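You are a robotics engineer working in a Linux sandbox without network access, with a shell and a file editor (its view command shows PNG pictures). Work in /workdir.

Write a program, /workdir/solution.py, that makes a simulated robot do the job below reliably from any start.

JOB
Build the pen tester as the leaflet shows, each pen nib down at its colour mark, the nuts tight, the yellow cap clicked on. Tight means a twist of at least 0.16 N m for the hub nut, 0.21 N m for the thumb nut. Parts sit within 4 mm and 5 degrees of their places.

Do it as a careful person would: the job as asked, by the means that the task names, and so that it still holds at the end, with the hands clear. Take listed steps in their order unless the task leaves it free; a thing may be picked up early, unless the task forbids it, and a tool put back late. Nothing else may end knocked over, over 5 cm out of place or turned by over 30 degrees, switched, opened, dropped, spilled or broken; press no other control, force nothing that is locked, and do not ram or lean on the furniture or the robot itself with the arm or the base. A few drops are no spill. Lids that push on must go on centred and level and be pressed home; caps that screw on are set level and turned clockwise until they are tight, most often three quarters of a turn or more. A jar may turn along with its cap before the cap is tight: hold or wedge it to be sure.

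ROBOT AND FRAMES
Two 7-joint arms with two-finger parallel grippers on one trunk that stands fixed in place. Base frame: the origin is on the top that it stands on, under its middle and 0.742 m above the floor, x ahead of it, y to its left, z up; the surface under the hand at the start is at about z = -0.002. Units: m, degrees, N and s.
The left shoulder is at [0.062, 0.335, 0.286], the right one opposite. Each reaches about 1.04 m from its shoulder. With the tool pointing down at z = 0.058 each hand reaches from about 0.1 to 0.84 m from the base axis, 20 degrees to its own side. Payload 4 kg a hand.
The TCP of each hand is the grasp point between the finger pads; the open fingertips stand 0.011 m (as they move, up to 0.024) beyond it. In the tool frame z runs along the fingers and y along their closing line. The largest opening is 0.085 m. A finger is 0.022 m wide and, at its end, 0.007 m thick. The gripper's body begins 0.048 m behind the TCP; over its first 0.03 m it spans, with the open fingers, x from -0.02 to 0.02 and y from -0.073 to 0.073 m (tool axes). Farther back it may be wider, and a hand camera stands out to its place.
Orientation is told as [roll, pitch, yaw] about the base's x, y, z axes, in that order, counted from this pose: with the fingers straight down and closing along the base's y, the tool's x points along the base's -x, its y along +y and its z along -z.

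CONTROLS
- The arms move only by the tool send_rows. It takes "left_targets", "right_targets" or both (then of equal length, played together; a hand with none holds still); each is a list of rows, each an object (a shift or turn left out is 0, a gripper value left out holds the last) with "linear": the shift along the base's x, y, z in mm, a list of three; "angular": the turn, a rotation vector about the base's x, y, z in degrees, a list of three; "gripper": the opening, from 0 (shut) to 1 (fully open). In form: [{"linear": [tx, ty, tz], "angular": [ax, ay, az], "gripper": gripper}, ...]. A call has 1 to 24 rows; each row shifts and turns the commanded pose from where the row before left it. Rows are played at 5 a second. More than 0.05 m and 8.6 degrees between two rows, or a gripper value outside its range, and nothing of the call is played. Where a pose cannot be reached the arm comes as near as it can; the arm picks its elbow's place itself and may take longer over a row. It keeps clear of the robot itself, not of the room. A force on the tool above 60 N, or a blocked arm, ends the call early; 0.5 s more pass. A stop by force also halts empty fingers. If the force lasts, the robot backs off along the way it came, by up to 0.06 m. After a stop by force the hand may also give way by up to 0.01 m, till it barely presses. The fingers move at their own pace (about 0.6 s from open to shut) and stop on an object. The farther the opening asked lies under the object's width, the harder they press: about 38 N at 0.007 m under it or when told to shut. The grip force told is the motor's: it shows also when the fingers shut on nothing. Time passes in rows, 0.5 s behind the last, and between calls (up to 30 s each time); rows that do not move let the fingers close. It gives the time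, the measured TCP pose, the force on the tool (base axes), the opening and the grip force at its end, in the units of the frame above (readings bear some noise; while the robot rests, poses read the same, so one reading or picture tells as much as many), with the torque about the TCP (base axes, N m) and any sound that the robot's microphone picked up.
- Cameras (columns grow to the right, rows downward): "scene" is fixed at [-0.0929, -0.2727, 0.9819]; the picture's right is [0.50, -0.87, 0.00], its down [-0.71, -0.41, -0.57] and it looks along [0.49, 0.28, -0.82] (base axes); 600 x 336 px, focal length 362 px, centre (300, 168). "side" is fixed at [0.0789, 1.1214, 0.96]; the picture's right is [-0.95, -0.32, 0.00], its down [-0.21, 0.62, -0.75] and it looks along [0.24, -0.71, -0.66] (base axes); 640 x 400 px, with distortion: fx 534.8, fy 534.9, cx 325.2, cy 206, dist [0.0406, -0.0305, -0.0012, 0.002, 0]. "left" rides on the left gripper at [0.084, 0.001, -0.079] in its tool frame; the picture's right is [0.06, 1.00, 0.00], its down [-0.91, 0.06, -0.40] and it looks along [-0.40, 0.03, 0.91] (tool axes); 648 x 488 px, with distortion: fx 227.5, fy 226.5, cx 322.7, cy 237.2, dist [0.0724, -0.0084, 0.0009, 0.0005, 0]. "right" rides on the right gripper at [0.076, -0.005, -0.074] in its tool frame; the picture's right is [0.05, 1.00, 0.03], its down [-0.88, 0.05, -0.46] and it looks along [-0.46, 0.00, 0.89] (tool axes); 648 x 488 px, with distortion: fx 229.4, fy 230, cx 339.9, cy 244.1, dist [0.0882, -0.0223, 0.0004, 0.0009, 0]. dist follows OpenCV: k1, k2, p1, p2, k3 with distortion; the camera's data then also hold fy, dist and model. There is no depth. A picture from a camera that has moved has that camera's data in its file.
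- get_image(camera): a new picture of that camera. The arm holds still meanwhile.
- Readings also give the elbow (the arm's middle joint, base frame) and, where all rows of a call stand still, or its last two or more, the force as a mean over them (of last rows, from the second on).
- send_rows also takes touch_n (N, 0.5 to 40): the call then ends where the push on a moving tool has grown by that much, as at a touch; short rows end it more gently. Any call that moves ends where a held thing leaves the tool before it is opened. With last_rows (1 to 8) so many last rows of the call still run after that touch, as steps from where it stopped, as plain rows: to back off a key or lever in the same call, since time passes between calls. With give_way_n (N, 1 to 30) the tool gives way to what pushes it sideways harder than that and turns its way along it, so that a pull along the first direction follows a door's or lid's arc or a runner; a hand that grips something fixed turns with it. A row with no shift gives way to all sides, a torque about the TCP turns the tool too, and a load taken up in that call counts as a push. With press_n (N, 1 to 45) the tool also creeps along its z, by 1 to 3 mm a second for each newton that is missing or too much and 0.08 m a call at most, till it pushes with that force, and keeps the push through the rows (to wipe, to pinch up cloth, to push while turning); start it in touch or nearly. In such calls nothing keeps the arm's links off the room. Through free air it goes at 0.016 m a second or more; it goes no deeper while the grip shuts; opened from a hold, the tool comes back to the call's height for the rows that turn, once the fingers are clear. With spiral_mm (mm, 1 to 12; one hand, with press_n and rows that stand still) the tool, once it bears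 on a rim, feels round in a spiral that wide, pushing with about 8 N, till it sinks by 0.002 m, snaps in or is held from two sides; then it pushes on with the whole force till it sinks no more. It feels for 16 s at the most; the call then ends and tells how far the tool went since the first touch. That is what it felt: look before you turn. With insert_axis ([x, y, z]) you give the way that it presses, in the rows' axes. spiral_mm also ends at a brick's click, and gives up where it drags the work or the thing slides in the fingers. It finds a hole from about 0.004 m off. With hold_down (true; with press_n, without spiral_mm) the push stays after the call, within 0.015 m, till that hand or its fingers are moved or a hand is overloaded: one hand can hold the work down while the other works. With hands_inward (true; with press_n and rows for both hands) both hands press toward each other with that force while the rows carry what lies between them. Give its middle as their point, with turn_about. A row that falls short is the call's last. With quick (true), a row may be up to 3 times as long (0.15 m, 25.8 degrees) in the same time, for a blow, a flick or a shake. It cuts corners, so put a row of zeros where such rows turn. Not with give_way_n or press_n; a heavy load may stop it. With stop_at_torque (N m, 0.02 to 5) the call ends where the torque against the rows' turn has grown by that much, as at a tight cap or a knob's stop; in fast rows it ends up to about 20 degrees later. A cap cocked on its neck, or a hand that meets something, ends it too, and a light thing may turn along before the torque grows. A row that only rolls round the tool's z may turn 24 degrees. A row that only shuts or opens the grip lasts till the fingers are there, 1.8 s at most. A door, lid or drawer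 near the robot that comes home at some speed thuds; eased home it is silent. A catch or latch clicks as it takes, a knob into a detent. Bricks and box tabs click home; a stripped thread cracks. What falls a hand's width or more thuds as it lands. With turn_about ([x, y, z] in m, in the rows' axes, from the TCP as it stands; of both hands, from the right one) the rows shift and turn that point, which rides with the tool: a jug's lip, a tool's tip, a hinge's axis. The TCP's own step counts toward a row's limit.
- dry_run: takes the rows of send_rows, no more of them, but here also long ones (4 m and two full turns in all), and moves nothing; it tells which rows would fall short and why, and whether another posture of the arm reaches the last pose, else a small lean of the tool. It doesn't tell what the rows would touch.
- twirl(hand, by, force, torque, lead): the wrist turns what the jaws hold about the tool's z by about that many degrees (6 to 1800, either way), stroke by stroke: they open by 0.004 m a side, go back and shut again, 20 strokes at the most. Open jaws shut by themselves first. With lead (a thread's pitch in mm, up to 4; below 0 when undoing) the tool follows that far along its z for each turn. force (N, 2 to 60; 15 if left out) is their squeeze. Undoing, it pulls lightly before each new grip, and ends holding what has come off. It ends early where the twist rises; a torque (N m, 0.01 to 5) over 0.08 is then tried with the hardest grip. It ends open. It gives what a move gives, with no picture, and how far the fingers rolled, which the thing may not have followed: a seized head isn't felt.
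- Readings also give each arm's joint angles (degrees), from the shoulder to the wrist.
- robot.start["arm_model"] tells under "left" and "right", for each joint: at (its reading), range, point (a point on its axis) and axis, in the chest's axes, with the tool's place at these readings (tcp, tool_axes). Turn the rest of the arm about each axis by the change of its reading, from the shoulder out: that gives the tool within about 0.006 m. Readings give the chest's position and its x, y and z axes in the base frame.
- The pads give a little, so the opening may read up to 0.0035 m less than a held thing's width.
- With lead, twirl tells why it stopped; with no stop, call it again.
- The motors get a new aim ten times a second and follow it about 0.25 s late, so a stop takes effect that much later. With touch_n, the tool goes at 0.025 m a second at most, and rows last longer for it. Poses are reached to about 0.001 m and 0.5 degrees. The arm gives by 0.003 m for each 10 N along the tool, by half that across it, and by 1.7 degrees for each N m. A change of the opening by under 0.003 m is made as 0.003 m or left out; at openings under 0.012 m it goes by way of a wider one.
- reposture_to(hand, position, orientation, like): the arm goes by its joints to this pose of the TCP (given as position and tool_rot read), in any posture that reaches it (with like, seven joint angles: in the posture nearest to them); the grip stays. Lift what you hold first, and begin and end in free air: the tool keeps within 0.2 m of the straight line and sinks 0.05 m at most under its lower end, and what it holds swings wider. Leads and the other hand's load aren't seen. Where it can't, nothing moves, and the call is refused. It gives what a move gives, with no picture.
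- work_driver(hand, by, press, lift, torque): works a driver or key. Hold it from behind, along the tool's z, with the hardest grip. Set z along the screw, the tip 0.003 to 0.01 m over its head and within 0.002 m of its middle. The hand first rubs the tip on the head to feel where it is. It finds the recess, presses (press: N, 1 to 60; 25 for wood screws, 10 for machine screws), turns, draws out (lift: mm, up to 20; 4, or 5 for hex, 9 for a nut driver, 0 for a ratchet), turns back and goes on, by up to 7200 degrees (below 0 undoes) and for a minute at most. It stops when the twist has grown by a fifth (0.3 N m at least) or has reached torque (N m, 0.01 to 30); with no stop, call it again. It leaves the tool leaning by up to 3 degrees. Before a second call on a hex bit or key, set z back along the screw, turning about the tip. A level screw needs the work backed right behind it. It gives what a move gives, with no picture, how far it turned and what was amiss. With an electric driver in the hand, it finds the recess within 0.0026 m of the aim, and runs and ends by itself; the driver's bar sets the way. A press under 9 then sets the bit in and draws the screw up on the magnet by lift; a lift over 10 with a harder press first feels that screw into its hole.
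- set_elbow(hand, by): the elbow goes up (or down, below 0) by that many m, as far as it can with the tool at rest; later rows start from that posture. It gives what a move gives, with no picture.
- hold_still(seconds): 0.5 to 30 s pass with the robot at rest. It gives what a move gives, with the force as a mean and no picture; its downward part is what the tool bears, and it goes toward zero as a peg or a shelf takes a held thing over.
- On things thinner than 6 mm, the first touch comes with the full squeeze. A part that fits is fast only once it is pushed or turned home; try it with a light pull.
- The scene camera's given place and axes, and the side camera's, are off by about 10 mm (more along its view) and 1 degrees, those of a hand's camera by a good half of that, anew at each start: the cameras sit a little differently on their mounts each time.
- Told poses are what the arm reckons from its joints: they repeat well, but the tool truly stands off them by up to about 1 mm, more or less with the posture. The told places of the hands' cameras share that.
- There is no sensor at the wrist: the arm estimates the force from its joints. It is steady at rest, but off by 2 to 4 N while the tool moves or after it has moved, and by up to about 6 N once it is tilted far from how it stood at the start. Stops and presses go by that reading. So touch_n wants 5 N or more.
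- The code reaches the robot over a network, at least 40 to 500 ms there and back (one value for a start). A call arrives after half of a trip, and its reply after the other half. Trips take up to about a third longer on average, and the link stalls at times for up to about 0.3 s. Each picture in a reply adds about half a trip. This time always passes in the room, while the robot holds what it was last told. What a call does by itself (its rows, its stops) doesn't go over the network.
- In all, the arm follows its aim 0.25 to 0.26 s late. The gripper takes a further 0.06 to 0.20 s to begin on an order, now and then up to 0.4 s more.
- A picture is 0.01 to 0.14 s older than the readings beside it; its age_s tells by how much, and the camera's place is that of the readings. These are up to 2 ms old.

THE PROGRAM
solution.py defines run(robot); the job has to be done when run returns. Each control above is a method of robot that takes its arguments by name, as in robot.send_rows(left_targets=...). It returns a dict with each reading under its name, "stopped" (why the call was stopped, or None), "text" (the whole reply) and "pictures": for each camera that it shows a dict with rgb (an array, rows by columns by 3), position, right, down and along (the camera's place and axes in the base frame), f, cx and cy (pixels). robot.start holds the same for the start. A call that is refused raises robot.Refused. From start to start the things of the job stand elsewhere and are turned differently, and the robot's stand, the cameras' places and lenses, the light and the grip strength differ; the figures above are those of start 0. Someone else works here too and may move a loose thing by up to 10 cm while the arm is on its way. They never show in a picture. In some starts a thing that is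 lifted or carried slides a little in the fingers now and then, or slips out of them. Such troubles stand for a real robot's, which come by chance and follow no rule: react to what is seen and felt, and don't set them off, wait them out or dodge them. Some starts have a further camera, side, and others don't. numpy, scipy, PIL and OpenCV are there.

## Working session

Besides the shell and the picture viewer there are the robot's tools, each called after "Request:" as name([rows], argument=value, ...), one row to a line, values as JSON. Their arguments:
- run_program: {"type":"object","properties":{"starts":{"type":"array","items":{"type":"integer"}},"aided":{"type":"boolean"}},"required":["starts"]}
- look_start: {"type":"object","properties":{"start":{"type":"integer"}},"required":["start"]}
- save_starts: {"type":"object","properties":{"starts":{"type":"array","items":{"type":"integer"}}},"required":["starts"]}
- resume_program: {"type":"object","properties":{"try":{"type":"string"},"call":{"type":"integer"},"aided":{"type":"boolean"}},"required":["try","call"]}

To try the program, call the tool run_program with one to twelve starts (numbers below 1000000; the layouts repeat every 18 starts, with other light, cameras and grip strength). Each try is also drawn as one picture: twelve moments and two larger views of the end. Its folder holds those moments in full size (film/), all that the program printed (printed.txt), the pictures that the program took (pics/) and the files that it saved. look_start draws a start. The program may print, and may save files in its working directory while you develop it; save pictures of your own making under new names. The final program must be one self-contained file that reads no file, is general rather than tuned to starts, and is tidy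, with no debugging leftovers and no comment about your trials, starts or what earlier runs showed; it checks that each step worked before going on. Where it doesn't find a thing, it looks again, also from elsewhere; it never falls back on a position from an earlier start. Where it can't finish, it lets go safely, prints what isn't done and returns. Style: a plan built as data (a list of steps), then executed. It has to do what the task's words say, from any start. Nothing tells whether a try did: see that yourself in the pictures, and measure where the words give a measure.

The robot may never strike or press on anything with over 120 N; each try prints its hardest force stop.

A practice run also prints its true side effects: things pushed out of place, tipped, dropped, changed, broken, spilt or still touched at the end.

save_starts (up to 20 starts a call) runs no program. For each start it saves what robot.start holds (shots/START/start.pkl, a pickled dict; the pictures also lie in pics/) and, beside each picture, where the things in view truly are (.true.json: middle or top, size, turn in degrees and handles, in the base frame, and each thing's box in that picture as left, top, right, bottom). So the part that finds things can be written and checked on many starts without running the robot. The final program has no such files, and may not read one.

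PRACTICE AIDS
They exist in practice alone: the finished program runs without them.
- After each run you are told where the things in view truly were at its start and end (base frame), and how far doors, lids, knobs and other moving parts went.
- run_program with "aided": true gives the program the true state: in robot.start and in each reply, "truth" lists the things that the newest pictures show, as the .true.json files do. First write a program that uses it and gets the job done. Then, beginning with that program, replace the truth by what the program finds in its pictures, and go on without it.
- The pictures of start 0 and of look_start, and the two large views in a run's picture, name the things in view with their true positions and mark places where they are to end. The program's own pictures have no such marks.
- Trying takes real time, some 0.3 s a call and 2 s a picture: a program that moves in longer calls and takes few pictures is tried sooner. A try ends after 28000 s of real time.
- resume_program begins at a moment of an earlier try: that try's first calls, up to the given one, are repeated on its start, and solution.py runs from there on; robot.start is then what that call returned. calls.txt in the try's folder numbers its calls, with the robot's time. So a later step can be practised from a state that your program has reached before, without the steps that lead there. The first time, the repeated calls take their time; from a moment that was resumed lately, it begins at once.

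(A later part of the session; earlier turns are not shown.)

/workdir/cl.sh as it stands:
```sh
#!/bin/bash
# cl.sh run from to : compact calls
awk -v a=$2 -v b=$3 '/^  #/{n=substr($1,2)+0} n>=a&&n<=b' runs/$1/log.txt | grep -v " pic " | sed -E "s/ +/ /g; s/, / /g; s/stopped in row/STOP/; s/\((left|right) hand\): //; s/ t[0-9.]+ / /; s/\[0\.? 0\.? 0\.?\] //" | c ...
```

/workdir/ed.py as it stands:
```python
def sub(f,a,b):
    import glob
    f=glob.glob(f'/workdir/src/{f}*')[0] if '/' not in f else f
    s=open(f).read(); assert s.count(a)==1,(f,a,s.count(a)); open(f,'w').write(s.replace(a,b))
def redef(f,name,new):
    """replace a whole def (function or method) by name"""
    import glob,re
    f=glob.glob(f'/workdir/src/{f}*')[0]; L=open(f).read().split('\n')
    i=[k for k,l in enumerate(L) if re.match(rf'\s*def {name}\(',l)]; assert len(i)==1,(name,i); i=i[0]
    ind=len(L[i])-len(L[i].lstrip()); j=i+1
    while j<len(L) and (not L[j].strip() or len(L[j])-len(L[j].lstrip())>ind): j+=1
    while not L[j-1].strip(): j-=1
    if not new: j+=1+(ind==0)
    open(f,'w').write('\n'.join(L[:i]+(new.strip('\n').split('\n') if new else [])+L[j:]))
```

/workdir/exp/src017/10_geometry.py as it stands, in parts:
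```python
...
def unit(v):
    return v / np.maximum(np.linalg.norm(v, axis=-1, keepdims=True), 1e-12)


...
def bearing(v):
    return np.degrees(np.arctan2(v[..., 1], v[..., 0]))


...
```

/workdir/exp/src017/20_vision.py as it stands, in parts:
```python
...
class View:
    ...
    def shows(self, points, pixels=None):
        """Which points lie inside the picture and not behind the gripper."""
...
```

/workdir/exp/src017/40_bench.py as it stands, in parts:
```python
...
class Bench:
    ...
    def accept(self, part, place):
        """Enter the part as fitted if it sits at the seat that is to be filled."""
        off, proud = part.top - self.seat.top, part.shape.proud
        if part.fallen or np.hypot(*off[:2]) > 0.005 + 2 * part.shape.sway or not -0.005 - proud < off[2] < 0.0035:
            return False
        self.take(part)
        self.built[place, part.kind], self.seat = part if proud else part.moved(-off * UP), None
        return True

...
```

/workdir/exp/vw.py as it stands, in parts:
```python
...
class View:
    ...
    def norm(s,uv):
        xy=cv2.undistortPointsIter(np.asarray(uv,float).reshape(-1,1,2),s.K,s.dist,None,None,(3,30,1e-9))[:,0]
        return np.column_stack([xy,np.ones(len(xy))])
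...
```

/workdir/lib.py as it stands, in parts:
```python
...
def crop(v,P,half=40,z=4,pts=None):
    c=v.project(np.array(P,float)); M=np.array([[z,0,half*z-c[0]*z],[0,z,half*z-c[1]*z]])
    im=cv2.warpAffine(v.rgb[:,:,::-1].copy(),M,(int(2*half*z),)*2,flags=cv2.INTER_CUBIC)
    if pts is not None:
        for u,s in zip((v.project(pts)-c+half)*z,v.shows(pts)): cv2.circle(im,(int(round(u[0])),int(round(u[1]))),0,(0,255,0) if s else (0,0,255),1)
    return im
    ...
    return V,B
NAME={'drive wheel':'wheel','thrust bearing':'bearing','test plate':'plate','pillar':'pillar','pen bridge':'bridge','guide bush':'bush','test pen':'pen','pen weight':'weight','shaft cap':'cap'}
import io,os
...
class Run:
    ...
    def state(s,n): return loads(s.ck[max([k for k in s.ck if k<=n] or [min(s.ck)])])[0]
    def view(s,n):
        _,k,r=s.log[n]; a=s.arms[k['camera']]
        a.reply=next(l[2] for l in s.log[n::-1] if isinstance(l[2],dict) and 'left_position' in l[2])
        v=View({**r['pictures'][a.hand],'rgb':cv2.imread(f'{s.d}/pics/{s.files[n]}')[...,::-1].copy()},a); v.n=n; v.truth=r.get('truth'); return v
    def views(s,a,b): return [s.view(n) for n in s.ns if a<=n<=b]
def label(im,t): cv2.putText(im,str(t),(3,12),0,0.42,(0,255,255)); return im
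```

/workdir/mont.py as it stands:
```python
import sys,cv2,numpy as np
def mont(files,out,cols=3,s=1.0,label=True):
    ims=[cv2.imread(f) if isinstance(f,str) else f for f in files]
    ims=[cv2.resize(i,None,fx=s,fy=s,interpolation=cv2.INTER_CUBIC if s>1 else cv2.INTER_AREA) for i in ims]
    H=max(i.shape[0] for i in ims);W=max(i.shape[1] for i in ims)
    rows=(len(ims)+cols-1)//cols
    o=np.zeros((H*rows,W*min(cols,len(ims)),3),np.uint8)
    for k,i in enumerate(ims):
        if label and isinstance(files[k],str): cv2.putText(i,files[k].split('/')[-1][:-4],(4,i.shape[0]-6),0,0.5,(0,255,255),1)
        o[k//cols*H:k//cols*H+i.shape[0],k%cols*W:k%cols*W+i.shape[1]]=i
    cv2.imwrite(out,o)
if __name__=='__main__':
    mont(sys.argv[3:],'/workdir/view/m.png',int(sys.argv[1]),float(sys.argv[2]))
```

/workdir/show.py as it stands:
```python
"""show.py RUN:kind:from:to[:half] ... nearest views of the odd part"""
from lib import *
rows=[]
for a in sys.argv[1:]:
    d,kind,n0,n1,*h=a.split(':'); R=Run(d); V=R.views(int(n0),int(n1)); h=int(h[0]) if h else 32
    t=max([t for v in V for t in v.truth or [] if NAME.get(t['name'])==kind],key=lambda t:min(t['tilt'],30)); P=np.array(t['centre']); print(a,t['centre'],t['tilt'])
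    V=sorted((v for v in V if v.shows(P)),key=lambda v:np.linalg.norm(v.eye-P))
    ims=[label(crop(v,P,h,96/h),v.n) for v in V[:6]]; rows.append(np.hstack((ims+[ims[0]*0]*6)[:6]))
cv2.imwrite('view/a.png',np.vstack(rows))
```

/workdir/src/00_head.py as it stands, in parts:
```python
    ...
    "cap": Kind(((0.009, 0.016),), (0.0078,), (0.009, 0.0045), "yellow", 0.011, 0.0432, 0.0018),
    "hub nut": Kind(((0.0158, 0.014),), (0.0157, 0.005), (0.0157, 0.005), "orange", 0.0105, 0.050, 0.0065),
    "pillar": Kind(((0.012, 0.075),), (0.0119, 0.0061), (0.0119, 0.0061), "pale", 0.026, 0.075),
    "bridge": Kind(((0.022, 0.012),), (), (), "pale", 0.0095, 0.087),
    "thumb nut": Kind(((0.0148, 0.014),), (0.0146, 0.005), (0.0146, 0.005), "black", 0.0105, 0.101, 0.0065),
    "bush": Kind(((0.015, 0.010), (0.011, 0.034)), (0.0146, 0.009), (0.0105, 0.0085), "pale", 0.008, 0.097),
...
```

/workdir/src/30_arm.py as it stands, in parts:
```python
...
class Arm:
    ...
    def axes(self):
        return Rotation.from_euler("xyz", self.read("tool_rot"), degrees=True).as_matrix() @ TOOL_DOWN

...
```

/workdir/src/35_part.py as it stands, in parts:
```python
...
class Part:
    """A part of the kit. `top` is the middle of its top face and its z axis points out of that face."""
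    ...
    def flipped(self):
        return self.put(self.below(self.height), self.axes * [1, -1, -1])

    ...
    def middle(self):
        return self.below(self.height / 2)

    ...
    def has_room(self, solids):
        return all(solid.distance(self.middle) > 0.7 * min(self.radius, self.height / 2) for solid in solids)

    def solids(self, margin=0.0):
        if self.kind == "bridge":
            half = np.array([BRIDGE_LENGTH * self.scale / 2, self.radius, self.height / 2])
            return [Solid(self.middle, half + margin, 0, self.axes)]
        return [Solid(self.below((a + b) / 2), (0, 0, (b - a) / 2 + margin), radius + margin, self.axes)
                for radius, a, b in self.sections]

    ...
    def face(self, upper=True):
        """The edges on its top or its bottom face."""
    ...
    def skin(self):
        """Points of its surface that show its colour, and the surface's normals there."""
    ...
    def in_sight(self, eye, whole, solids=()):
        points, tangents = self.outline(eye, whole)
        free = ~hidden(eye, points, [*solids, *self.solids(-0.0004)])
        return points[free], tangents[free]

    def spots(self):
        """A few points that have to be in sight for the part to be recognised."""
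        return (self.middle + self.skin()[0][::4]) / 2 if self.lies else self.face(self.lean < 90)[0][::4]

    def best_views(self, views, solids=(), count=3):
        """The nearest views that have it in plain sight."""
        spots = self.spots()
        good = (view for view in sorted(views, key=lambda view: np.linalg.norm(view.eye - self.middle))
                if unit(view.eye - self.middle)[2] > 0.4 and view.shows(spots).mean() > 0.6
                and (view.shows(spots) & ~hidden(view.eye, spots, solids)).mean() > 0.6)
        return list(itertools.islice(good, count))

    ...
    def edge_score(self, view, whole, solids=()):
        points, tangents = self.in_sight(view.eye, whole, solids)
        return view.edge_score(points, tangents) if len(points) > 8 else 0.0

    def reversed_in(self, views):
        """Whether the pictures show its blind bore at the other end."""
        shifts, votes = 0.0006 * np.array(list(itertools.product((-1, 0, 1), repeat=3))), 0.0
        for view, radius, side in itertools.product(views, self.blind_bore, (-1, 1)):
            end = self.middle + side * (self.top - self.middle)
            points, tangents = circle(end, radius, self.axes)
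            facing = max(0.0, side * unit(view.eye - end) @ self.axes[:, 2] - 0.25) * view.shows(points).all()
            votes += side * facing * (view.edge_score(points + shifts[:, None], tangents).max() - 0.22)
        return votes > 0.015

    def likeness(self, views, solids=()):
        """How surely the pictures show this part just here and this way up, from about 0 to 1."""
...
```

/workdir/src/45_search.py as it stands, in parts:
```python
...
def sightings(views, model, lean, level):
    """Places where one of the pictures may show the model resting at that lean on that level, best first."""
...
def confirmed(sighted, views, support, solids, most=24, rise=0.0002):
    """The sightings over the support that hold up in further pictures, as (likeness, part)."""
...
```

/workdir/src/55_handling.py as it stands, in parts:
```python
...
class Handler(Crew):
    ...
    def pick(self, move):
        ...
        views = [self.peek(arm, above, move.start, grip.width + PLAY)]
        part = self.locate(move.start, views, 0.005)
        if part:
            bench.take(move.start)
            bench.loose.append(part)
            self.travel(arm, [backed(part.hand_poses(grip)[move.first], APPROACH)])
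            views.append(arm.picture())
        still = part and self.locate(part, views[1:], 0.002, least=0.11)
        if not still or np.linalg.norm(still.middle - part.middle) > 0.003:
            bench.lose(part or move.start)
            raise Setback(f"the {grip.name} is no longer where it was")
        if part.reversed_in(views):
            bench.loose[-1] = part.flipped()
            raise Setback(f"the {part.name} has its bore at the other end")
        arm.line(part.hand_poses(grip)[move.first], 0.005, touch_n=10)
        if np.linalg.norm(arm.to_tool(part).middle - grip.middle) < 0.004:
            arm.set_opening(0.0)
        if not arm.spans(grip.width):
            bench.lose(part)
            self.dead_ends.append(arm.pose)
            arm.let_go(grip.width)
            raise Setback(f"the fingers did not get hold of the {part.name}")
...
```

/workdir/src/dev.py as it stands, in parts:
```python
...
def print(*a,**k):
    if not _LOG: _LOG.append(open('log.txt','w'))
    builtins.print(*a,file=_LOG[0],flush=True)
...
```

```bash
cd /workdir && ./cl.sh 019_start58 496 545 200 | grep -vE "^ ?#[0-9]+ [lr] (reposture|[0-9]{2} )" | cut -c1-190 | head -60
```

```text
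 locate stud [-0.6 -1.4 -0. ] 0.56
 grip 
 #499 r 5 [-16.2 77.1 -5. ] -> [0.3769 -0.1336 0.1675] [0.0 -0.3 -78.6] F[1.2 -2.0 0.0] M0.05 w0.0289 g35.9 q[28 19 -4 112 2 49 67] 
 grip 
 #501 r 2 [ 0. 0. -7.] -> [0.3767 -0.1341 0.1598] [0.0 -0.2 -78.6] F[1.1 -1.3 1.4] M0.05 w0.0289 g35.6 q[28 20 -4 113 2 48 68] 
 #502 r 4 [ 0.5 0.2 -13.1] {'touch_n': 8} -> [0.3781 -0.1328 0.1548] [0.0 -0.1 -78.6] F[1.1 -0.9 0.4] M0.09 w0.0289 g36.3 q[28 20 -4 113 2 47 67] ["STOP 4 the force on the tool changed by as
 short 6.1
 #503 r 5 {'press_n': 10 'spiral_mm': 4} -> [0.3764 -0.1329 0.1503] [-0.8 0.4 -78.6] F[1.8 -1.6 1.0] M-0.04 w0.0283 g35.7 q[27 21 -5 113 2 46 68] ['the right tool went since the first touch:
 short 1.6
 #504 r 1 [38.8] -> [0.3764 -0.133 0.1503] [-0.8 0.4 -78.5] F[1.9 -1.5 0.6] M-0.02 w0.0385 g0.0 q[27 21 -5 113 2 46 68] 
 #505 r 5 [ 0.1 -0.3 40. ] -> [0.3768 -0.1325 0.1912] [-0.1 0.2 -78.6] F[0.7 -0.6 0.0] M0.1 w0.0385 g0.1 q[27 17 -6 110 2 53 68] 
 #507 r 5 [ 15.8 -78.4 5. ] -> [0.3919 -0.212 0.195] [-0.2 0.3 -78.5] F[-0.1 -1.1 1.1] M0.2 w0.0385 g0.1 q[16 14 -4 113 1 53 82] 
 locate thumb nut [-0.1 0.5 3.7] 0.43
 move total 26.4
 MOVE right [ 0.3771 -0.1333 0.1523 -63.7433 0. ] 0 [ 0.3778 -0.1325 0.1486 -63.7433 0. ] 0
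 #509 r 4 [19.9 5.8 1.1] [42.8] -> [0.4129 -0.2055 0.196] [0.1 0.4 -63.9] F[-1.0 -1.1 1.1] M0.01 w0.0424 g0.1 q[14 17 -6 109 2 54 95] 
 locate thumb nut [ 0.1 0.1 -0. ] 0.49
 #511 r 6 [-35.3 71.9 -5. ] -> [0.3765 -0.1339 0.1913] [0.1 0.2 -64.0] F[0.7 -1.2 2.3] M0.19 w0.0424 g0.1 q[24 17 -9 110 3 53 81] 
 locate thumb nut [0.1 0.3 0. ] 0.38
 #513 r 9 [ 0. 0. -40.] {'touch_n': 10} -> [0.3771 -0.1341 0.151] [0.1 0.3 -64.0] F[0.6 -1.7 2.3] M0.14 w0.0424 g0.0 q[24 21 -9 114 4 46 80] 
 #514 r 1 [0.0] -> [0.3768 -0.1342 0.1515] [0.0 0.3 -64.0] F[-0.9 -2.0 2.5] M0.09 w0.0291 g35.9 q[24 21 -9 114 4 46 80] 
 #515 r 2 [ 0. 0. 14.7] -> [0.3768 -0.1343 0.1551] [-0.1 0.3 -64.1] F[4.9 1.3 -24.7] M0.02 w0.0291 g35.2 q[24 21 -9 113 4 47 80] 
fit thumb nut at the right stud: the thumb nut did not come up
===== Step(action='fit' part='thumb nut' place='right stud') try 1 call 515
 #516 r 2 [ 0. 0. 12.] -> [0.3768 -0.1339 0.1781] [0.2 0.3 -64.0] F[1.1 -2.4 -0.2] M0.0 w0.0291 g36.1 q[24 18 -10 111 4 51 81] 
 #518 r 9 [ 25.2 -35.4 -7. ] -> [0.4342 -0.2043 0.1633] [0.0 0.1 147.1] F[0.2 -0.9 1.5] M0.1 w0.0291 g35.7 q[40 23 28 110 -14 51 -38] 
 grip 
 #521 r 2 [ 0. 0. -7.] -> [0.46 -0.2522 0.0281] [-0.2 0.0 60.4] F[1.7 0.2 2.7] M0.01 w0.0291 g35.6 q[37 43 38 115 -44 37 -90] 
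 #522 r 4 [-0.6 -0.1 -7.6] {'touch_n': 8} -> [0.4601 -0.2524 0.028] [0.0 0.5 59.9] F[1.4 -0.2 2.2] M0.12 w0.0291 g35.7 q[37 43 38 115 -43 38 -91] ["STOP 4 the force on the tool changed by as
 short 5.5
 #523 r 1 [38.8] -> [0.4592 -0.2529 0.0279] [0.0 0.5 59.9] F[1.8 0.2 1.3] M0.21 w0.0387 g0.1 q[37 43 38 115 -43 37 -90] 
 #524 r 5 [ 0.2 0.3 40. ] -> [0.4595 -0.2519 0.0681] [0.0 0.4 59.9] F[0.8 -0.2 0.3] M0.11 w0.0387 g0.0 q[40 39 43 114 -38 43 -95] 
 move total 27.2
 MOVE right [ 0.4591 -0.2529 0.0233 60. 0. ] 0 [ 0.3778 -0.1325 0.1486 86.2567 0. ] 0
 #526 r 5 [39.6 68.3 25.2] [42.8] -> [0.4993 -0.183 0.0932] [-0.3 0.2 59.9] F[1.3 -2.9 2.6] M-0.11 w0.0429 g0.0 q[20 35 2 100 -1 44 -138] 
 locate thumb nut [-1.7 -0.8 0. ] 0.46
 #528 r 6 [-41.7 -70.1 -30. ] -> [0.457 -0.2534 0.0635] [-0.2 0.0 59.9] F[0.2 -1.4 1.8] M0.14 w0.0429 g0.1 q[12 34 2 114 -2 33 -129] 
 locate thumb nut [0.9 1.3 0. ] 0.37
 #530 r 9 [ 0. 0. -40.] {'touch_n': 10} -> [0.4573 -0.2536 0.0235] [-0.2 0.0 59.9] F[-0.1 0.2 0.0] M-0.03 w0.0429 g0.1 q[12 39 2 115 -3 26 -128] 
 #531 r 1 [0.0] -> [0.4573 -0.2536 0.0234] [-0.2 0.0 59.9] F[-0.1 0.1 0.0] M-0.03 w0.0291 g35.7 q[12 39 2 115 -3 26 -128] 
 #532 r 2 [ 0. 0. 12.] -> [0.4572 -0.2537 0.0355] [-0.3 0.0 59.9] F[0.0 -1.2 -2.3] M0.0 w0.0291 g35.4 q[13 37 3 115 -3 28 -128] 
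 locate stud [-2.1 -1.3 -0. ] 0.62
 grip 
 #535 r 5 [ -7.3 -81.1 -30. ] -> [0.3759 -0.1343 0.1673] [-0.2 -0.2 86.4] F[0.6 -1.0 -0.7] M0.04 w0.0291 g35.1 q[26 19 -6 113 3 48 -128] 
 grip 
 #537 r 2 [ 0. 0. -7.] -> [0.3756 -0.1337 0.16] [-0.1 -0.1 86.4] F[-0.1 -2.1 0.6] M0.15 w0.0291 g35.9 q[27 20 -6 113 3 47 -128] 
 #538 r 4 [ 0.2 -0.1 -13.3] {'touch_n': 8} -> [0.3765 -0.1342 0.1504] [0.1 0.2 85.9] F[0.5 -1.1 2.0] M0.16 w0.0289 g36.3 q[27 21 -6 114 3 46 -129] ["STOP 4 the force on the tool changed by a
 short 1.7
 #539 r 1 [38.8] -> [0.3765 -0.1342 0.1504] [0.2 0.2 85.9] F[0.2 -1.1 1.7] M0.16 w0.0387 g0.1 q[27 21 -6 114 3 46 -129] 
 #540 r 4 [ 0. 0.1 40. ] -> [0.376 -0.1333 0.1905] [0.1 0.1 85.9] F[0.9 -1.3 0.5] M0.02 w0.0387 g0.1 q[27 17 -6 110 2 53 -128] 
 #542 r 5 [ 5.7 79.8 5. ] -> [0.3818 -0.0534 0.1953] [0.2 0.3 85.9] F[0.1 -2.1 0.7] M0.23 w0.0387 g0.0 q[36 23 -7 100 3 58 -138] 
 locate thumb nut [ 0.2 -0.2 5. ] 0.45
 move total 27.2
 MOVE right [ 0.376 -0.134 0.1536 86.2567 0. ] 0 [ 0.3778 -0.1325 0.1486 86.2567 0. ] 0
 #544 r 3 [-0.5 -0.7 3.1] [42.8] -> [0.3811 -0.0547 0.1987] [-0.3 -0.1 86.4] F[0.3 -0.4 0.0] M0.0 w0.0429 g0.1 q[35 22 -7 100 3 57 -137] 
 locate thumb nut [-0.3 -0. 0. ] 0.48
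```

```bash
cd /workdir && cat > after.py <<'E'
"""z residual of the check after each put, by kind"""
import re,glob,sys,collections
D=collections.defaultdict(list)
for d in sorted(sum((glob.glob(f'runs/{a}*') for a in sys.argv[1:]),[])):
    short=None
    for l in open(d+'/log.txt'):
        if l.startswith('   short'): short=float(l.split()[1])
        elif l.startswith('   MOVE') or l.startswith('====='): short=None
        elif l.startswith('   locate') and short is not None:
            m=re.match(r'   locate (.*) \[(.*)\] (.*)',l); v=[float(x) for x in m[2].split()]
            D[m[1].split()[-1] if 'pen' in m[1] else m[1]].append((v[2],short,float(m[3]),d[5:])); short=None
import numpy as np
for k,v in D.items():
    a=np.array([x[:3] for x in v]); print(k,len(v),'z',np.percentile(a[:,0],[0,10,50,90,100]).round(1),'short',np.percentile(a[:,1],[0,50,100]).round(1),'like',np.percentile(a[:,2],[0,10,50]).round(2),[x for x in v if x[0]>3][:6])
E
python3 after.py 015 016 017 018 019
cat > t20.py <<'E'
from lib import *
rows=[]
for a in sys.argv[1:]:
    d,n,*h=a.split(':'); R=Run(d); n=int(n); h=int(h[0]) if h else 40
    k,_,part,seen,ns=min((x for x in R.notes if x[0]=='locate'),key=lambda x:abs(x[1]-n)); V=[R.view(i) for i in ns]; ims=[]
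    print(d,_,part.name,ns,(seen.top-part.top)*1000)
    for v in V:
        ims+=[label(crop(v,part.middle,h,120/h),v.n),crop(v,part.middle,h,120/h,seen.in_sight(v.eye,seen.fallen)[0])]
    rows.append(np.hstack((ims+[ims[0]*0]*4)[:4]))
cv2.imwrite('view/a.png',np.vstack(rows))
E
python3 t20.py 019_start58:508 019_start58:543 019_start65:468
```

```text
bearing 35 z [-2.4 -1.5 -0.5  0.3  1.8] short [-0.6 -0.2  2.6] like [0.47 0.51 0.6 ] []
wheel 34 z [-1.4 -0.4  0.3  1.1  1.6] short [-1.   0.   1.7] like [0.73 0.74 0.78] []
plate 32 z [-1.1 -0.9 -0.4 -0.   1.8] short [-0.9 -0.2  3.6] like [0.55 0.6  0.64] []
cap 28 z [-2.1 -1.4 -0.4  1.1  2.1] short [-1.6 -1.2  1. ] like [0.35 0.42 0.5 ] []
hub nut 33 z [-0.8 -0.3  1.6  3.5  4.1] short [-1.5  1.7  3.4] like [0.21 0.54 0.62] [(3.7, -1.5, 0.68, '017_start47'), (4.1, 2.1, 0.67, '017_start47'), (3.6, 2.8, 0.66, '017_start47'), (3.2, 3.4, 0.65, '017_start47'), (3.2, 2.5, 0.61, '019_start59'), (3.6, 2.5, 0.64, '019_start65')]
pillar 60 z [-1.7 -1.  -0.3  0.4  1.4] short [-1.5 -0.1  3.4] like [0.45 0.52 0.61] []
bridge 30 z [-1.8 -1.  -0.1  0.5  0.6] short [-1.4 -0.2  0.5] like [0.39 0.41 0.46] []
thumb nut 63 z [-0.4  0.1  2.   3.5  5. ] short [-2.7  0.7  3.8] like [0.3  0.41 0.46] [(3.1, 0.5, 0.46, '017_start41'), (3.3, 3.2, 0.49, '017_start47'), (3.7, 1.6, 0.43, '019_start58'), (5.0, 1.7, 0.45, '019_start58'), (3.9, 3.2, 0.44, '019_start58'), (3.4, 1.2, 0.45, '019_start59')]
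bush 85 z [-1.2 -0.3  0.4  1.2  2.5] short [-2.2 -0.2  1.5] like [0.43 0.52 0.61] []
pen 80 z [-1.  -0.5  0.1  0.9  1.5] short [-1.7 -0.8  6.3] like [0.14 0.39 0.48] []
weight 71 z [-1.4 -0.1  1.   2.1  3.8] short [-0.3  1.1  2.6] like [0.07 0.44 0.51] [(3.8, 1.3, 0.53, '015_start35'), (3.6, 0.8, 0.07, '015_start35')]
019_start58 508 thumb nut [506, 508] [-0.1147  0.5476  3.6755]
019_start58 543 thumb nut [541, 543] [ 0.2398 -0.215   5.0001]
019_start65 468 thumb nut [466, 468] [-0.2093  0.2645  3.5154]
```

View /workdir/view/a.png

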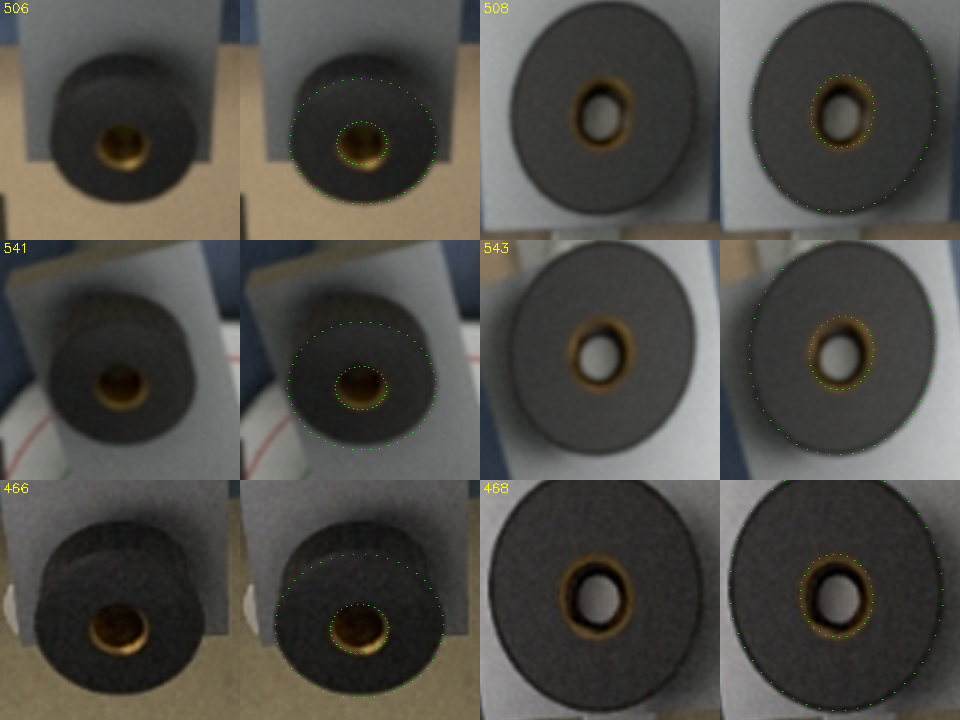

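```bash
cd /workdir && grep -n -B12 "no longer where" runs/019_start59/log.txt | grep -E "locate|MOVE|pic" | cut -c1-150 | head -44; python3 t20.py 019_start59:256:45 019_start59:1431:45 019_start59:1461:45 019_start61:660:45
```

```text
353-   MOVE left [  0.3869  -0.1317   0.0284 105.       0.    ] 0 [  0.2426  -0.0078   0.0948 155.2732   0.    ] 0
356-  #243 pic left
357-   locate cap [ 0.3 -0.7 -0. ] 0.3
359-  #245 pic left
360-   locate cap [-0.5  0.   0. ] 0.11
371-   MOVE left [  0.3695  -0.1376   0.0271  15.     -40.    ] 180 [ 0.5257 -0.3099  0.0249 90.     50.    ] 90
373-  #251 pic left
374-   locate cap [0.4 1.2 0. ] 0.64
377-  #254 pic left
378-   locate cap [4.2 1.5 0. ] 0.48
392-   MOVE left [  0.371   -0.1412   0.0271  30.     -40.    ] 180 [ 0.5257 -0.3099  0.0249 90.     50.    ] 90
395-  #265 pic left
396-   locate cap [0.3 1.  0. ] 0.65
399-  #268 pic left
400-   locate cap [2.9 1.8 0. ] 0.47
409-  #275 pic left
412-   MOVE left [  0.3695  -0.1374   0.0272  15.     -40.    ] 180 [ 0.5257 -0.3099  0.0249 90.     50.    ] 90
415-  #278 pic left
416-   locate cap [0.4 1.3 0. ] 0.64
419-  #281 pic left
420-   locate cap [3.6 1.2 0. ] 0.48
1412-  #983 pic right
1413-   locate red pen [ 0.2  0.2 -0. ] 0.03
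1973-   MOVE right [   0.2499    0.3659    0.0297 -105.        5.    ] 0 [  0.2996   0.1709   0.213  -84.7268   5.    ] 0
1980-  #1419 pic right
1981-   locate weight [-0.8 -1.   0. ] 0.12
1992-   MOVE left [   0.2526    0.3775    0.0265 -105.      -40.    ] 180 [  0.3882   0.6429   0.0245 -30.      50.    ] 90
1999-  #1432 pic left
2000-   locate weight [1.  0.4 0. ] 0.36
2002-  #1434 pic left
2003-   locate weight [-1.5 -3.8  0. ] 0.44
2013-  #1442 pic left
2016-   MOVE left [  0.2497   0.3778   0.0266 -90.     -40.    ] 180 [  0.3882   0.6429   0.0245 -30.      50.    ] 90
2019-  #1445 pic left
2020-   locate weight [1.8 0.9 0. ] 0.37
2022-  #1447 pic left
2023-   locate weight [-0.6 -3.4  0. ] 0.4
2037-   MOVE left [   0.2524    0.3769    0.0267 -105.      -40.    ] 180 [  0.3882   0.6429   0.0245 -30.      50.    ] 90
2041-  #1459 pic left
2042-   locate weight [1.5 0.9 0. ] 0.38
2044-  #1461 pic left
2045-   locate weight [-1.2 -3.4  0. ] 0.43
2056-  #1470 pic left
2059-   MOVE left [  0.2497   0.3778   0.0266 -90.     -40.    ] 180 [  0.3882   0.6429   0.0245 -30.      50.    ] 90
019_start59 254 cap [254] [4.2184 1.4888 0.    ]
019_start59 1432 weight [1432] [1.0063 0.3811 0.    ]
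019_start59 1461 weight [1461] [-1.2299 -3.4044  0.    ]
019_start61 661 bush [661] [ 0.5335 -2.0695  0.    ]
```

View /workdir/view/a.png

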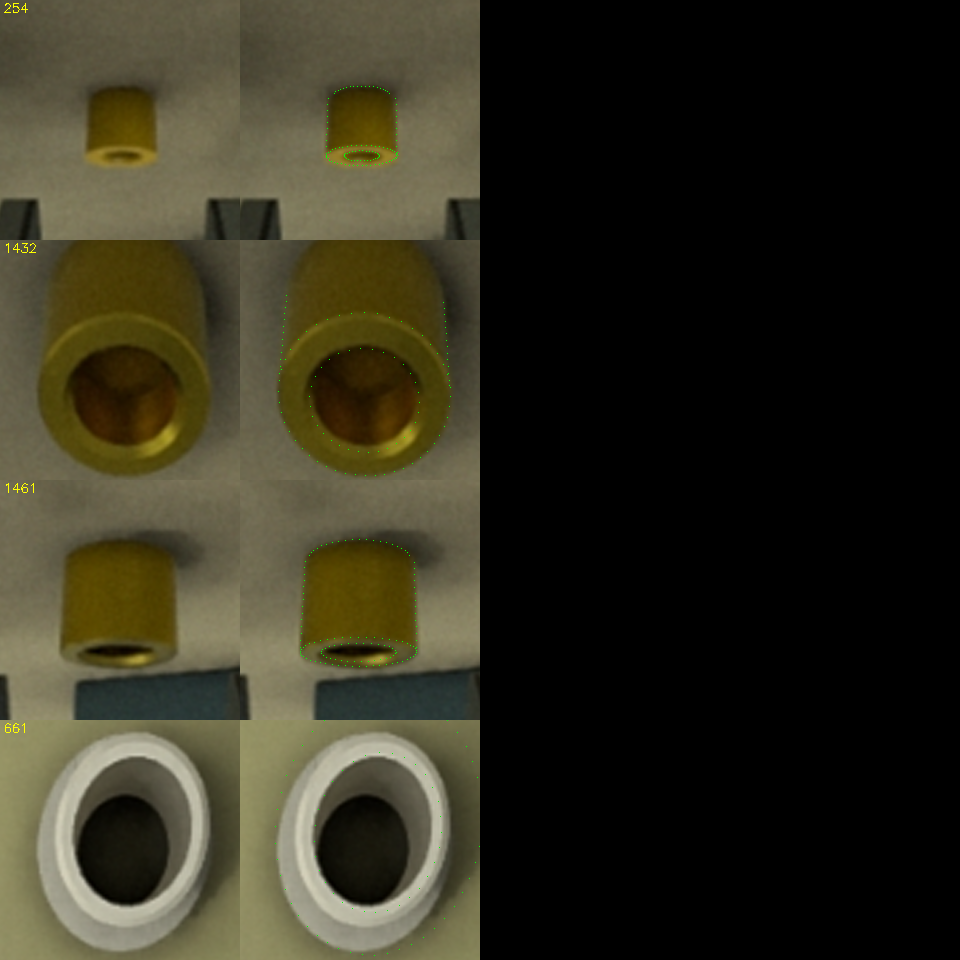

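```bash
cd /workdir && python3 - <<'E'
from ed import *
sub('00','0.0105, 0.050, 0.0065)','0.0105, 0.050, 0.0075)')
sub('00','0.0105, 0.101, 0.0065)','0.0105, 0.101, 0.0075)')
sub('40','''        if part.fallen or np.hypot(*off[:2]) > 0.005 + 2 * part.shape.sway or not -0.005 - proud < off[2] < 0.0035:
''','''        if (part.fallen or np.hypot(*off[:2]) > 0.005 + 2 * part.shape.sway
                or not -0.005 - proud < off[2] < 0.0035 + proud / 4):
''')
sub('55','''np.linalg.norm(still.middle - part.middle) > 0.003:''','''np.linalg.norm(np.cross(still.middle - part.middle, unit(views[1].eye - part.middle))) > 0.003:''')
sub('35','''        """Whether the pictures show its blind bore at the other end."""
''','''        """Whether the pictures show its flange or its blind bore at the other end."""
        if self.kind == "bush" and not self.lies:
            return sum(self.flipped().edge_score(view, False) - self.edge_score(view, False) for view in views) > 0
''')
sub('55','has its bore at the other end','is the other way round')
sub('35','''        return (self.middle + self.skin()[0][::4]) / 2 if self.lies else self.face(self.lean < 90)[0][::4]''',
'''        face = self.face(self.lean < 90)[0]
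        return (self.middle + self.skin()[0][::4]) / 2 if self.lies or not len(face) else face[::4]''')
E
cat > t21.py <<'E'
from lib import *
out=[]
for d in sorted(os.listdir('runs')):
    if d[:3] not in('017','018','019') or not os.path.isdir('runs/'+d): continue
    R=Run(d)
    for k,n,part,seen,ns in R.notes:
        if k=='locate' and part.kind=='bush' and not part.lies:
            V=[R.view(i) for i in ns]; T=[t for t in V[0].truth or [] if t['name']=='guide bush' and np.linalg.norm(t['centre']-seen.middle)<0.008]
            if T: out.append((round(seen.lean),round(T[0]['tilt']/20)*20,round(float(np.mean([seen.flipped().edge_score(v,False)-seen.edge_score(v,False) for v in V])),2)))
for k in sorted({o[:2] for o in out}): a=[o[2] for o in out if o[:2]==k]; print(k,len(a),np.percentile(a,[0,50,95,100]))
E
python3 t21.py; grep -E "cand bush|DOUBT|FORCED|not found" runs/019_start55/log.txt | tail -12; grep -E "cand bush|DOUBT|FORCED|not found" runs/019_start58/log.txt | tail -12; grep -n FORCED -B1 runs/019_start55/log.txt | tail -2 | cut -c1-40; python3 show.py 019_start55:bush:600:830 019_start58:bush:805:1029
```

```text
(0, 0) 228 [-0.3  -0.17 -0.03  0.05]
(0, 180) 6 [0.05 0.13 0.22 0.23]
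(180, 180) 10 [-0.46   -0.265  -0.1145 -0.11  ]
   FORCED
   DOUBT bush
   cand bush 0.4 [0.2742 0.3192 0.0625] 80 True True
   cand bush 0.35 [0.271  0.3168 0.0625] 80 False False
   FORCED
   DOUBT bush
   DOUBT bush
   cand bush 0.47 [0.4071 0.0657 0.0107] 80 True True
   cand bush 0.3 [0.407  0.0733 0.0107] 80 False False
   DOUBT bush
   DOUBT bush
fit bush at the red mark: the bush was not found
   cand bush 0.27 [ 0.4881 -0.2187  0.0126] 0 False False
   FORCED
   cand bush 0.4 [ 0.4859 -0.3143  0.0094] 80 True True
   cand bush 0.28 [ 0.4842 -0.3152  0.0096] 80 True True
   FORCED
   cand bush 0.34 [ 0.4096 -0.2     0.0096] 80 True True
   FORCED
   DOUBT bush
   cand bush 0.25 [0.4193 0.0061 0.0606] 80 True True
   DOUBT bush
   DOUBT bush
fit bush at the red mark: the bush was not found
752-  #543 t1234.0 l 2 [ 0.  0. 12.]   -
753:   FORCED
019_start55:bush:600:830 [0.761, -0.157, 0.009] 102
019_start58:bush:805:1029 [0.452, 0.249, 0.01] 80
```

View /workdir/view/a.png

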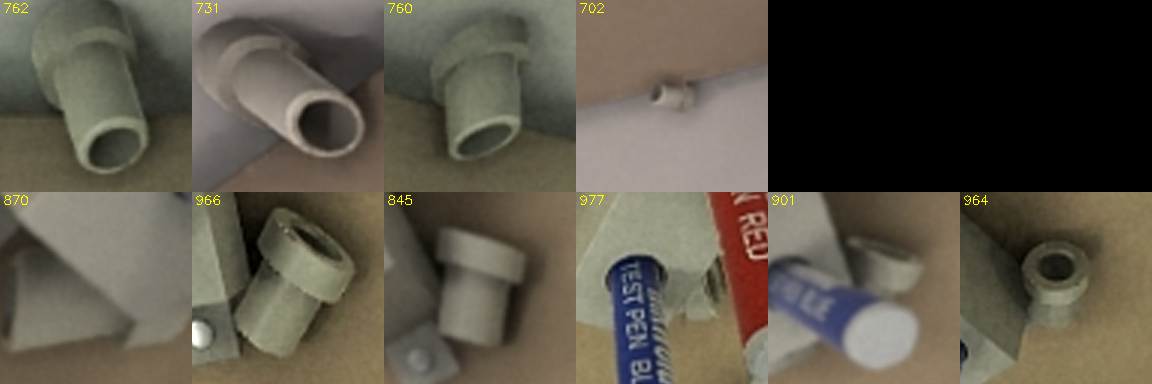

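```bash
cd /workdir && python3 - <<'E'
from ed import *
sub('35','''self.edge_score(view, False) for view in views) > 0''','''self.edge_score(view, False) - 0.06 for view in views) > 0''')
E
cat > t22.py <<'E'
from lib import *
d,a,b,name,x,y=sys.argv[1:7]
R=Run(d); B=R.state(int(a)+3).bench; V=R.views(int(a),int(b)); P=np.array([float(x),float(y)]); m=Part(name,B.scale,[0,0,0]); S=B.solids()
print(len(V),[ (s.centre,s.half) for s in B.rack],B.level,[(p.name,p.middle) for p in B.loose if np.linalg.norm(p.middle[:2]-P)<0.1])
sg=sightings(V,m,m.lying_lean,B.level)
for i,(p,v) in enumerate(sg):
    if np.linalg.norm(p.middle[:2]-P)<0.008:
        bv=p.best_views(V,S); print(i,v.n,p.middle,round(p.yaw),p.has_room(S),round(p.likeness([v]),2),[w.n for w in bv],[(round(l,2),q.middle) for l,q in confirmed([(p,v)],V,B.table,S)])
E
python3 t22.py 019_start58 805 980 bush 0.452 0.249
```

```text
62 [(array([ 0.4041,  0.3189, -0.0039]), array([0.0857, 0.0224, 0.0506])), (array([ 0.4041,  0.3189, -0.0039]), array([0.1091, 0.0117, 0.0068]))] -0.003918321847502904 [('red pen', array([0.4038, 0.3188, 0.0678])), ('blue pen', array([0.4152, 0.2661, 0.0676]))]
0 845 [0.4504 0.25   0.0095] 60 False 0.23 [966, 845, 901] []
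1 966 [0.4507 0.248  0.0095] 60 False 0.31 [966, 845, 901] []
35 878 [0.4511 0.2419 0.0095] -30 False 0.16 [966, 845, 941] []
39 969 [0.4511 0.2412 0.0095] -30 False 0.08 [966, 845, 941] []
54 939 [0.4546 0.2417 0.0095] 60 True 0.07 [966, 845, 941] []
65 841 [0.4562 0.2467 0.0095] 60 True 0.14 [966, 845, 901] []
66 893 [0.4545 0.2434 0.0095] -15 True 0.08 [966, 845, 941] []
74 876 [0.4534 0.2447 0.0095] -15 True 0.1 [966, 845, 941] []
76 814 [0.4562 0.2452 0.0095] -135 True 0.15 [966, 845, 964] [(np.float64(0.1), array([0.4523, 0.2452, 0.0095]))]
234 873 [0.4569 0.2454 0.0095] -225 True 0.03 [966, 845, 901] []
```

```bash
cd /workdir && python3 - <<'E'
from ed import *
sub('35','> 0.7 * min(self.radius, self.height / 2)','> 0.45 * min(self.radius, self.height / 2)')
E
ls runs/019_start61; grep -ih "dropped" runs/019_start61/*.txt | head -3 | cut -c1-400; grep -nE "short|=====|thud|FORCED|SLID" runs/019_start61/log.txt | sed -E 's/->.*(heard.*)/\1/; s/Step\(action=//' | cut -c1-80 | awk '/pillar/{p=1} /bridge/{p=0} /weight/{p=1} p' | tr '\n' '|' | sed -E 's/ +/ /g; s/[0-9]+://g' | cut -c1-3000; ./cl.sh 019_start59 1276 1294 260
```

```text
calls.txt
ckpt.pkl
film
film.png
log.pkl
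log.txt
notes.pkl
pics
printed.txt
solution.py
===== 'fit', part='pillar', place='left stud') try 0 call 247| short -0.4|===== 'fit', part='pillar', place='right stud') try 0 call 266| FORCED|===== 'fit', part='pillar', place='right stud') try 1 call 274|===== 'fit', part='pillar', place='right stud') try 2 call 290| FORCED|===== 'fit', part='pillar', place='right stud') try 3 call 379| short 0.1| short 0.3|===== 'fit', part='weight', place='green mark') try 0 call 916| FORCED|===== 'fit', part='weight', place='green mark') try 1 call 924| FORCED|===== 'fit', part='weight', place='green mark') try 2 call 940|===== 'fit', part='weight', place='green mark') try 3 call 960| short 0.8|===== 'fit', part='weight', place='blue mark') try 0 call 983| FORCED|===== 'fit', part='weight', place='blue mark') try 1 call 991| FORCED| SLID 15.5| short -1.8| FORCED|===== 'fit', part='weight', place='blue mark') try 2 call 1027| short 0.0| FORCED|===== 'fit', part='weight', place='blue mark') try 3 call 1080| short 0.7|===== 'fit', part='weight', place='red mark') try 0 call 1133|===== 'fit', part='weight', place='red mark') try 1 call 1141| FORCED|===== 'fit', part='weight', place='red mark') try 2 call 1155| FORCED|===== 'fit', part='weight', place='red mark') try 3 call 1169| short 1.0|===== 'withdraw', part=None, place=None) try 0 call 1197|
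 #1276 l 1 [0.0] -> [0.2615 -0.178 0.0246] [0.2 49.8 0.1] F[2.3 1.6 0.5] M0.12 w0.0288 g25.5 q[50 75 1 48 144 -94 -40] 
 #1277 l 2 [ 0. 0. 12.] -> [0.2613 -0.1781 0.0362] [0.2 49.7 0.2] F[1.5 1.1 0.0] M0.16 w0.0288 g25.4 q[50 74 1 48 144 -95 -40] 
 #1278 l 15 [ 96.5 229.5 210. ] -> [0.358 0.0527 0.247] [0.0 49.9 25.4] F[1.1 0.6 0.4] M0.11 w0.0288 g25.8 q[23 40 7 81 144 -100 -34] 
 #1279 l 9 [-12.4 131.3 0. ] -> [0.3455 0.1832 0.2463] [0.2 20.1 44.2] F[0.9 1.8 -0.9] M0.1 w0.0288 g26.2 q[24 13 16 107 160 -74 -44] 
 #1280 l 4 -> [0.3455 0.1831 0.247] [0.1 -10.4 47.4] F[0.6 1.2 0.4] M0.15 w0.0288 g25.7 q[100 48 113 116 142 -79 -24] 
 #1281 l 5 [ 0. 0. -0.5] -> [0.3453 0.1829 0.2464] [0.1 -40.2 50.3] F[-0.4 1.9 -1.5] M-0.19 w0.0288 g25.4 q[97 93 142 118 130 -97 -12] 
 locate blue pen [ 0.4 -0.2 0. ] 0.53
 grip ('TRUE' [1.3 0.6 1.6] 0)
 #1283 l 5 [-50.8 -61.7 -5. ] -> [0.3005 0.1278 0.2414] [0.2 -40.1 50.2] F[-0.5 1.4 -0.2] M-0.24 w0.0288 g25.7 q[94 102 157 113 130 -118 -11] ["left hand out of reach approached as far as the arm can: row 5 (row 5: the arm would meet the robot's body; short by
fit weight at the blue mark: the arm was stopped on its way
===== Step(action='fit' part='weight' place='blue mark') try 4 call 1283
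 #1284 l 2 [ 0. 0. 12.] -> [0.3005 0.1283 0.2535] [0.2 -40.1 50.2] F[-0.4 1.4 -0.4] M-0.21 w0.0288 g25.5 q[94 100 157 112 131 -117 -11] 
 #1285 l 11 [ 15.2 102.5 -0.3] -> [0.3157 0.2298 0.253] [-0.2 -40.1 121.1] F[0.1 0.4 -1.2] M0.15 w0.0288 g26.5 q[75 84 124 98 148 -115 -69] 
 #1286 l 9 [-21.2 89.3 -0.3] -> [0.2941 0.3194 0.2524] [0.3 -40.1 -168.3] F[1.1 1.4 0.8] M0.24 w0.0288 g26.3 q[43 61 99 102 154 -116 -122] 
 #1287 l 14 [ -41.2 59.1 -210.2] -> [0.2535 0.3786 0.0421] [0.0 -40.1 -105.2] F[1.1 1.4 0.8] M-0.07 w0.0288 g25.9 q[2 73 75 128 124 -96 -136] 
 grip ('TRUE' [-0.8 -0.3 0.4] 0)
 #1289 l 2 [ 0. 0. -7.] -> [0.2538 0.3785 0.0354] [0.0 -40.2 -105.2] F[1.0 1.4 0.5] M0.11 w0.0288 g25.5 q[1 74 74 128 123 -96 -136] 
 #1290 l 3 [-0.5 0.2 -6.8] {'touch_n': 8} -> [0.253 0.3784 0.0317] [-0.1 -40.4 -104.9] F[0.6 1.9 2.1] M0.26 w0.0288 g25.7 q[1 74 73 128 122 -96 -136] ["STOP 3 the force on the tool changed by as much as was asked; the commanded pose now lies on the row's line 
 short 1.2
 #1291 l 1 [39.1] -> [0.253 0.3783 0.0317] [-0.1 -40.4 -104.9] F[0.9 1.7 1.8] M0.26 w0.0389 g0.0 q[1 74 73 128 122 -96 -136] 
 #1292 l 4 [ 6.7 25.1 30.5] -> [0.2593 0.4046 0.0621] [-0.1 -40.4 -104.9] F[2.5 0.9 1.1] M-0.22 w0.0389 g0.1 q[-1 70 76 124 127 -98 -138] 
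 move total 34.1
 MOVE right [ 0.2494 0.3661 0.0297 -120. 5. ] 0 [ 0.3001 0.1286 0.213 -129.7268 5. ] 0
 #1293 l 19 [-134.6 166.9 307.9] -> [0.2593 0.4041 0.3525] [-0.1 -40.2 -104.7] F[2.3 1.9 0.4] M-0.05 w0.0389 g0.1 q[13 26 87 102 156 -118 -175] ['left hand out of reach approached as far as the arm can: row 10 (row 10: joint 6 7 at its end (1 is at the shoulde
fit weight at the blue mark: the arm was stopped on its way
===== Step(action='fit' part='weight' place='blue mark') try 5 call 1293
 move total 34.3
 MOVE right [ 0.2494 0.3661 0.0297 -120. 5. ] 0 [ 0.3011 0.1281 0.213 -99.7268 5. ] 0
 #1294 l reposture_to -> [0.2595 0.4043 0.3526] [0.1 -40.1 -104.6] F[2.1 1.6 1.7] M0.15 w0.0389 g0.0 q[-47 10 0 101 -18 105 -27] 
```

```bash
cd /workdir && cat > t23.py <<'E'
import re,glob,numpy as np,sys
for d in sorted(sum((glob.glob(f'runs/{a}*') for a in sys.argv[1:]),[])):
    bad=[]
    for l in open(d+'/log.txt'):
        m=re.match(r'  #(\d+) .* q\[([^\]]*)\]',l)
        if m:
            q=np.array(m[2].split(','),int)
            if int(m[1])>8 and (abs(q[4])>110 or abs(q[2])>80): bad.append(int(m[1]))
    if bad: print(d[5:],len(bad),[b for b in bad if b-1 not in bad and b-2 not in bad])
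E
python3 t23.py 017 018 019; ./cl.sh 019_start59 1254 1275 200 | grep '#' | sed -E 's/F\[[^]]*\] M[^ ]* w[^ ]* g[^ ]* //' | cut -c1-150
```

```text
017_start48 7 [862]
017_start52 11 [831]
018_start42 37 [267, 289, 673, 679, 742, 808, 826, 957]
018_start45 3 [411, 751]
018_start51 34 [482, 730, 1350, 1355, 1546, 1696, 1718]
018_start54 14 [474, 495, 1377, 1402]
018_start57 7 [767, 774]
019_start56 2 [652]
019_start58 7 [296, 628, 645]
019_start59 39 [1021, 1046, 1271]
019_start61 31 [374, 718, 727, 733, 788, 803]
019_start62 1 [695]
019_start65 23 [380, 386, 792, 806, 809]
019_start68 1 [794]
 #1254 l 3 [-36.6 -35. 0. ] -> [0.2859 -0.1334 0.1886] [0.0 25.0 156.5] q[82 25 10 104 25 38 -68] 
 #1255 l 9 [ -55.4 -41.7 -150. ] -> [0.2302 -0.1759 0.0383] [-0.1 25.1 179.9] q[96 49 17 94 21 38 -101] 
 #1257 l 2 [ 0. 0. -7.] -> [0.2305 -0.1754 0.0317] [-0.2 25.1 179.9] q[96 50 17 94 21 37 -101] 
 #1258 l 3 [ 0. 0. -6.8] {'touch_n': 8} -> [0.2306 -0.1758 0.0267] [0.4 24.9 -179.8] q[96 50 17 95 21 36 -102] 
 #1259 l 1 [39.1] -> [0.2308 -0.1756 0.0248] [0.4 24.9 -179.8] q[96 50 17 95 21 36 -102] 
 #1260 l 4 [-16.9 0. 36.3] -> [0.2131 -0.1755 0.0615] [0.4 24.9 -179.8] q[98 46 17 94 20 40 -102] 
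 #1261 l reposture_to -> [0.2134 -0.176 0.0616] [-0.4 24.8 179.9] q[88 46 2 93 34 46 -112] 
 #1262 l 10 [ 0. 0. 60.] [43.1] -> [0.212 -0.1749 0.1218] [-0.3 32.3 125.3] q[88 30 10 119 74 10 -98] 
 #1263 l 1 [43.1] -> [0.2131 -0.1752 0.1219] [0.1 33.3 117.5] q[102 32 33 122 75 -9 -93] 
 #1264 l reposture_to -> [0.2134 -0.1752 0.1221] [0.1 33.6 117.8] q[79 29 1 121 -70 -9 57] 
 #1265 l 1 [43.1] -> [0.213 -0.1749 0.1214] [-0.1 34.3 109.9] q[64 30 -14 122 -57 -11 55] 
 #1266 l reposture_to -> [0.2134 -0.175 0.1216] [0.0 34.3 109.7] q[74 29 -1 122 -26 -6 23] 
 #1267 l 2 [43.1] -> [0.2137 -0.1751 0.1216] [-0.3 36.4 93.9] q[48 32 -24 123 -8 -8 29] 
 #1268 l reposture_to -> [0.2137 -0.1757 0.1219] [-0.1 36.4 94.2] q[64 30 -3 123 53 -12 -36] 
 #1269 l 2 [43.1] -> [0.2136 -0.1756 0.1211] [0.2 38.6 78.5] q[41 35 -24 119 85 -12 -44] 
 #1270 l reposture_to -> [0.2132 -0.1756 0.1212] [0.0 38.2 78.5] q[57 32 -3 120 86 -23 -49] 
 #1271 l 16 [ 76.9 0.1 -66.3] [43.1] -> [0.2898 -0.1756 0.0556] [0.1 50.0 0.0] q[48 75 3 41 143 -101 -41] 
 #1273 l 4 [ 1.9 -2.4 -5. ] -> [0.292 -0.1778 0.0501] [0.2 49.8 0.2] q[48 76 3 40 143 -101 -42] 
 #1275 l 8 [-30.6 0. -25.7] {'touch_n': 10} -> [0.2612 -0.178 0.0242] [0.2 49.8 0.1] q[50 75 1 48 144 -94 -40] 
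```

```bash
cd /workdir && python3 - <<'E'
from lib import *
R=Run('019_start56'); V=R.views(970,984); P=np.array([0.349,0.515,0.005])
V=sorted((v for v in V if v.shows(P)),key=lambda v:np.linalg.norm(v.eye-P))[:2]
cv2.imwrite('view/a.png',np.hstack([label(crop(v,P,130,1.5),v.n) for v in V]))
B=R.state(984).bench; print([(p.name,p.middle,round(p.yaw),round(p.lean)) for p in B.loose],B.rack[0].centre,bearing(B.axes[:,0]))
E
```

```text
[('weight', array([0.1783, 0.2359, 0.0105]), 0, 0), ('weight', array([0.3225, 0.5546, 0.0105]), 0, 0), ('weight', array([ 0.1035, -0.0364,  0.0106]), 0, 0), ('red pen', array([0.3486, 0.5159, 0.0061]), -185, 90)] [ 0.4681  0.6228 -0.0025] -94.30913323056342
```

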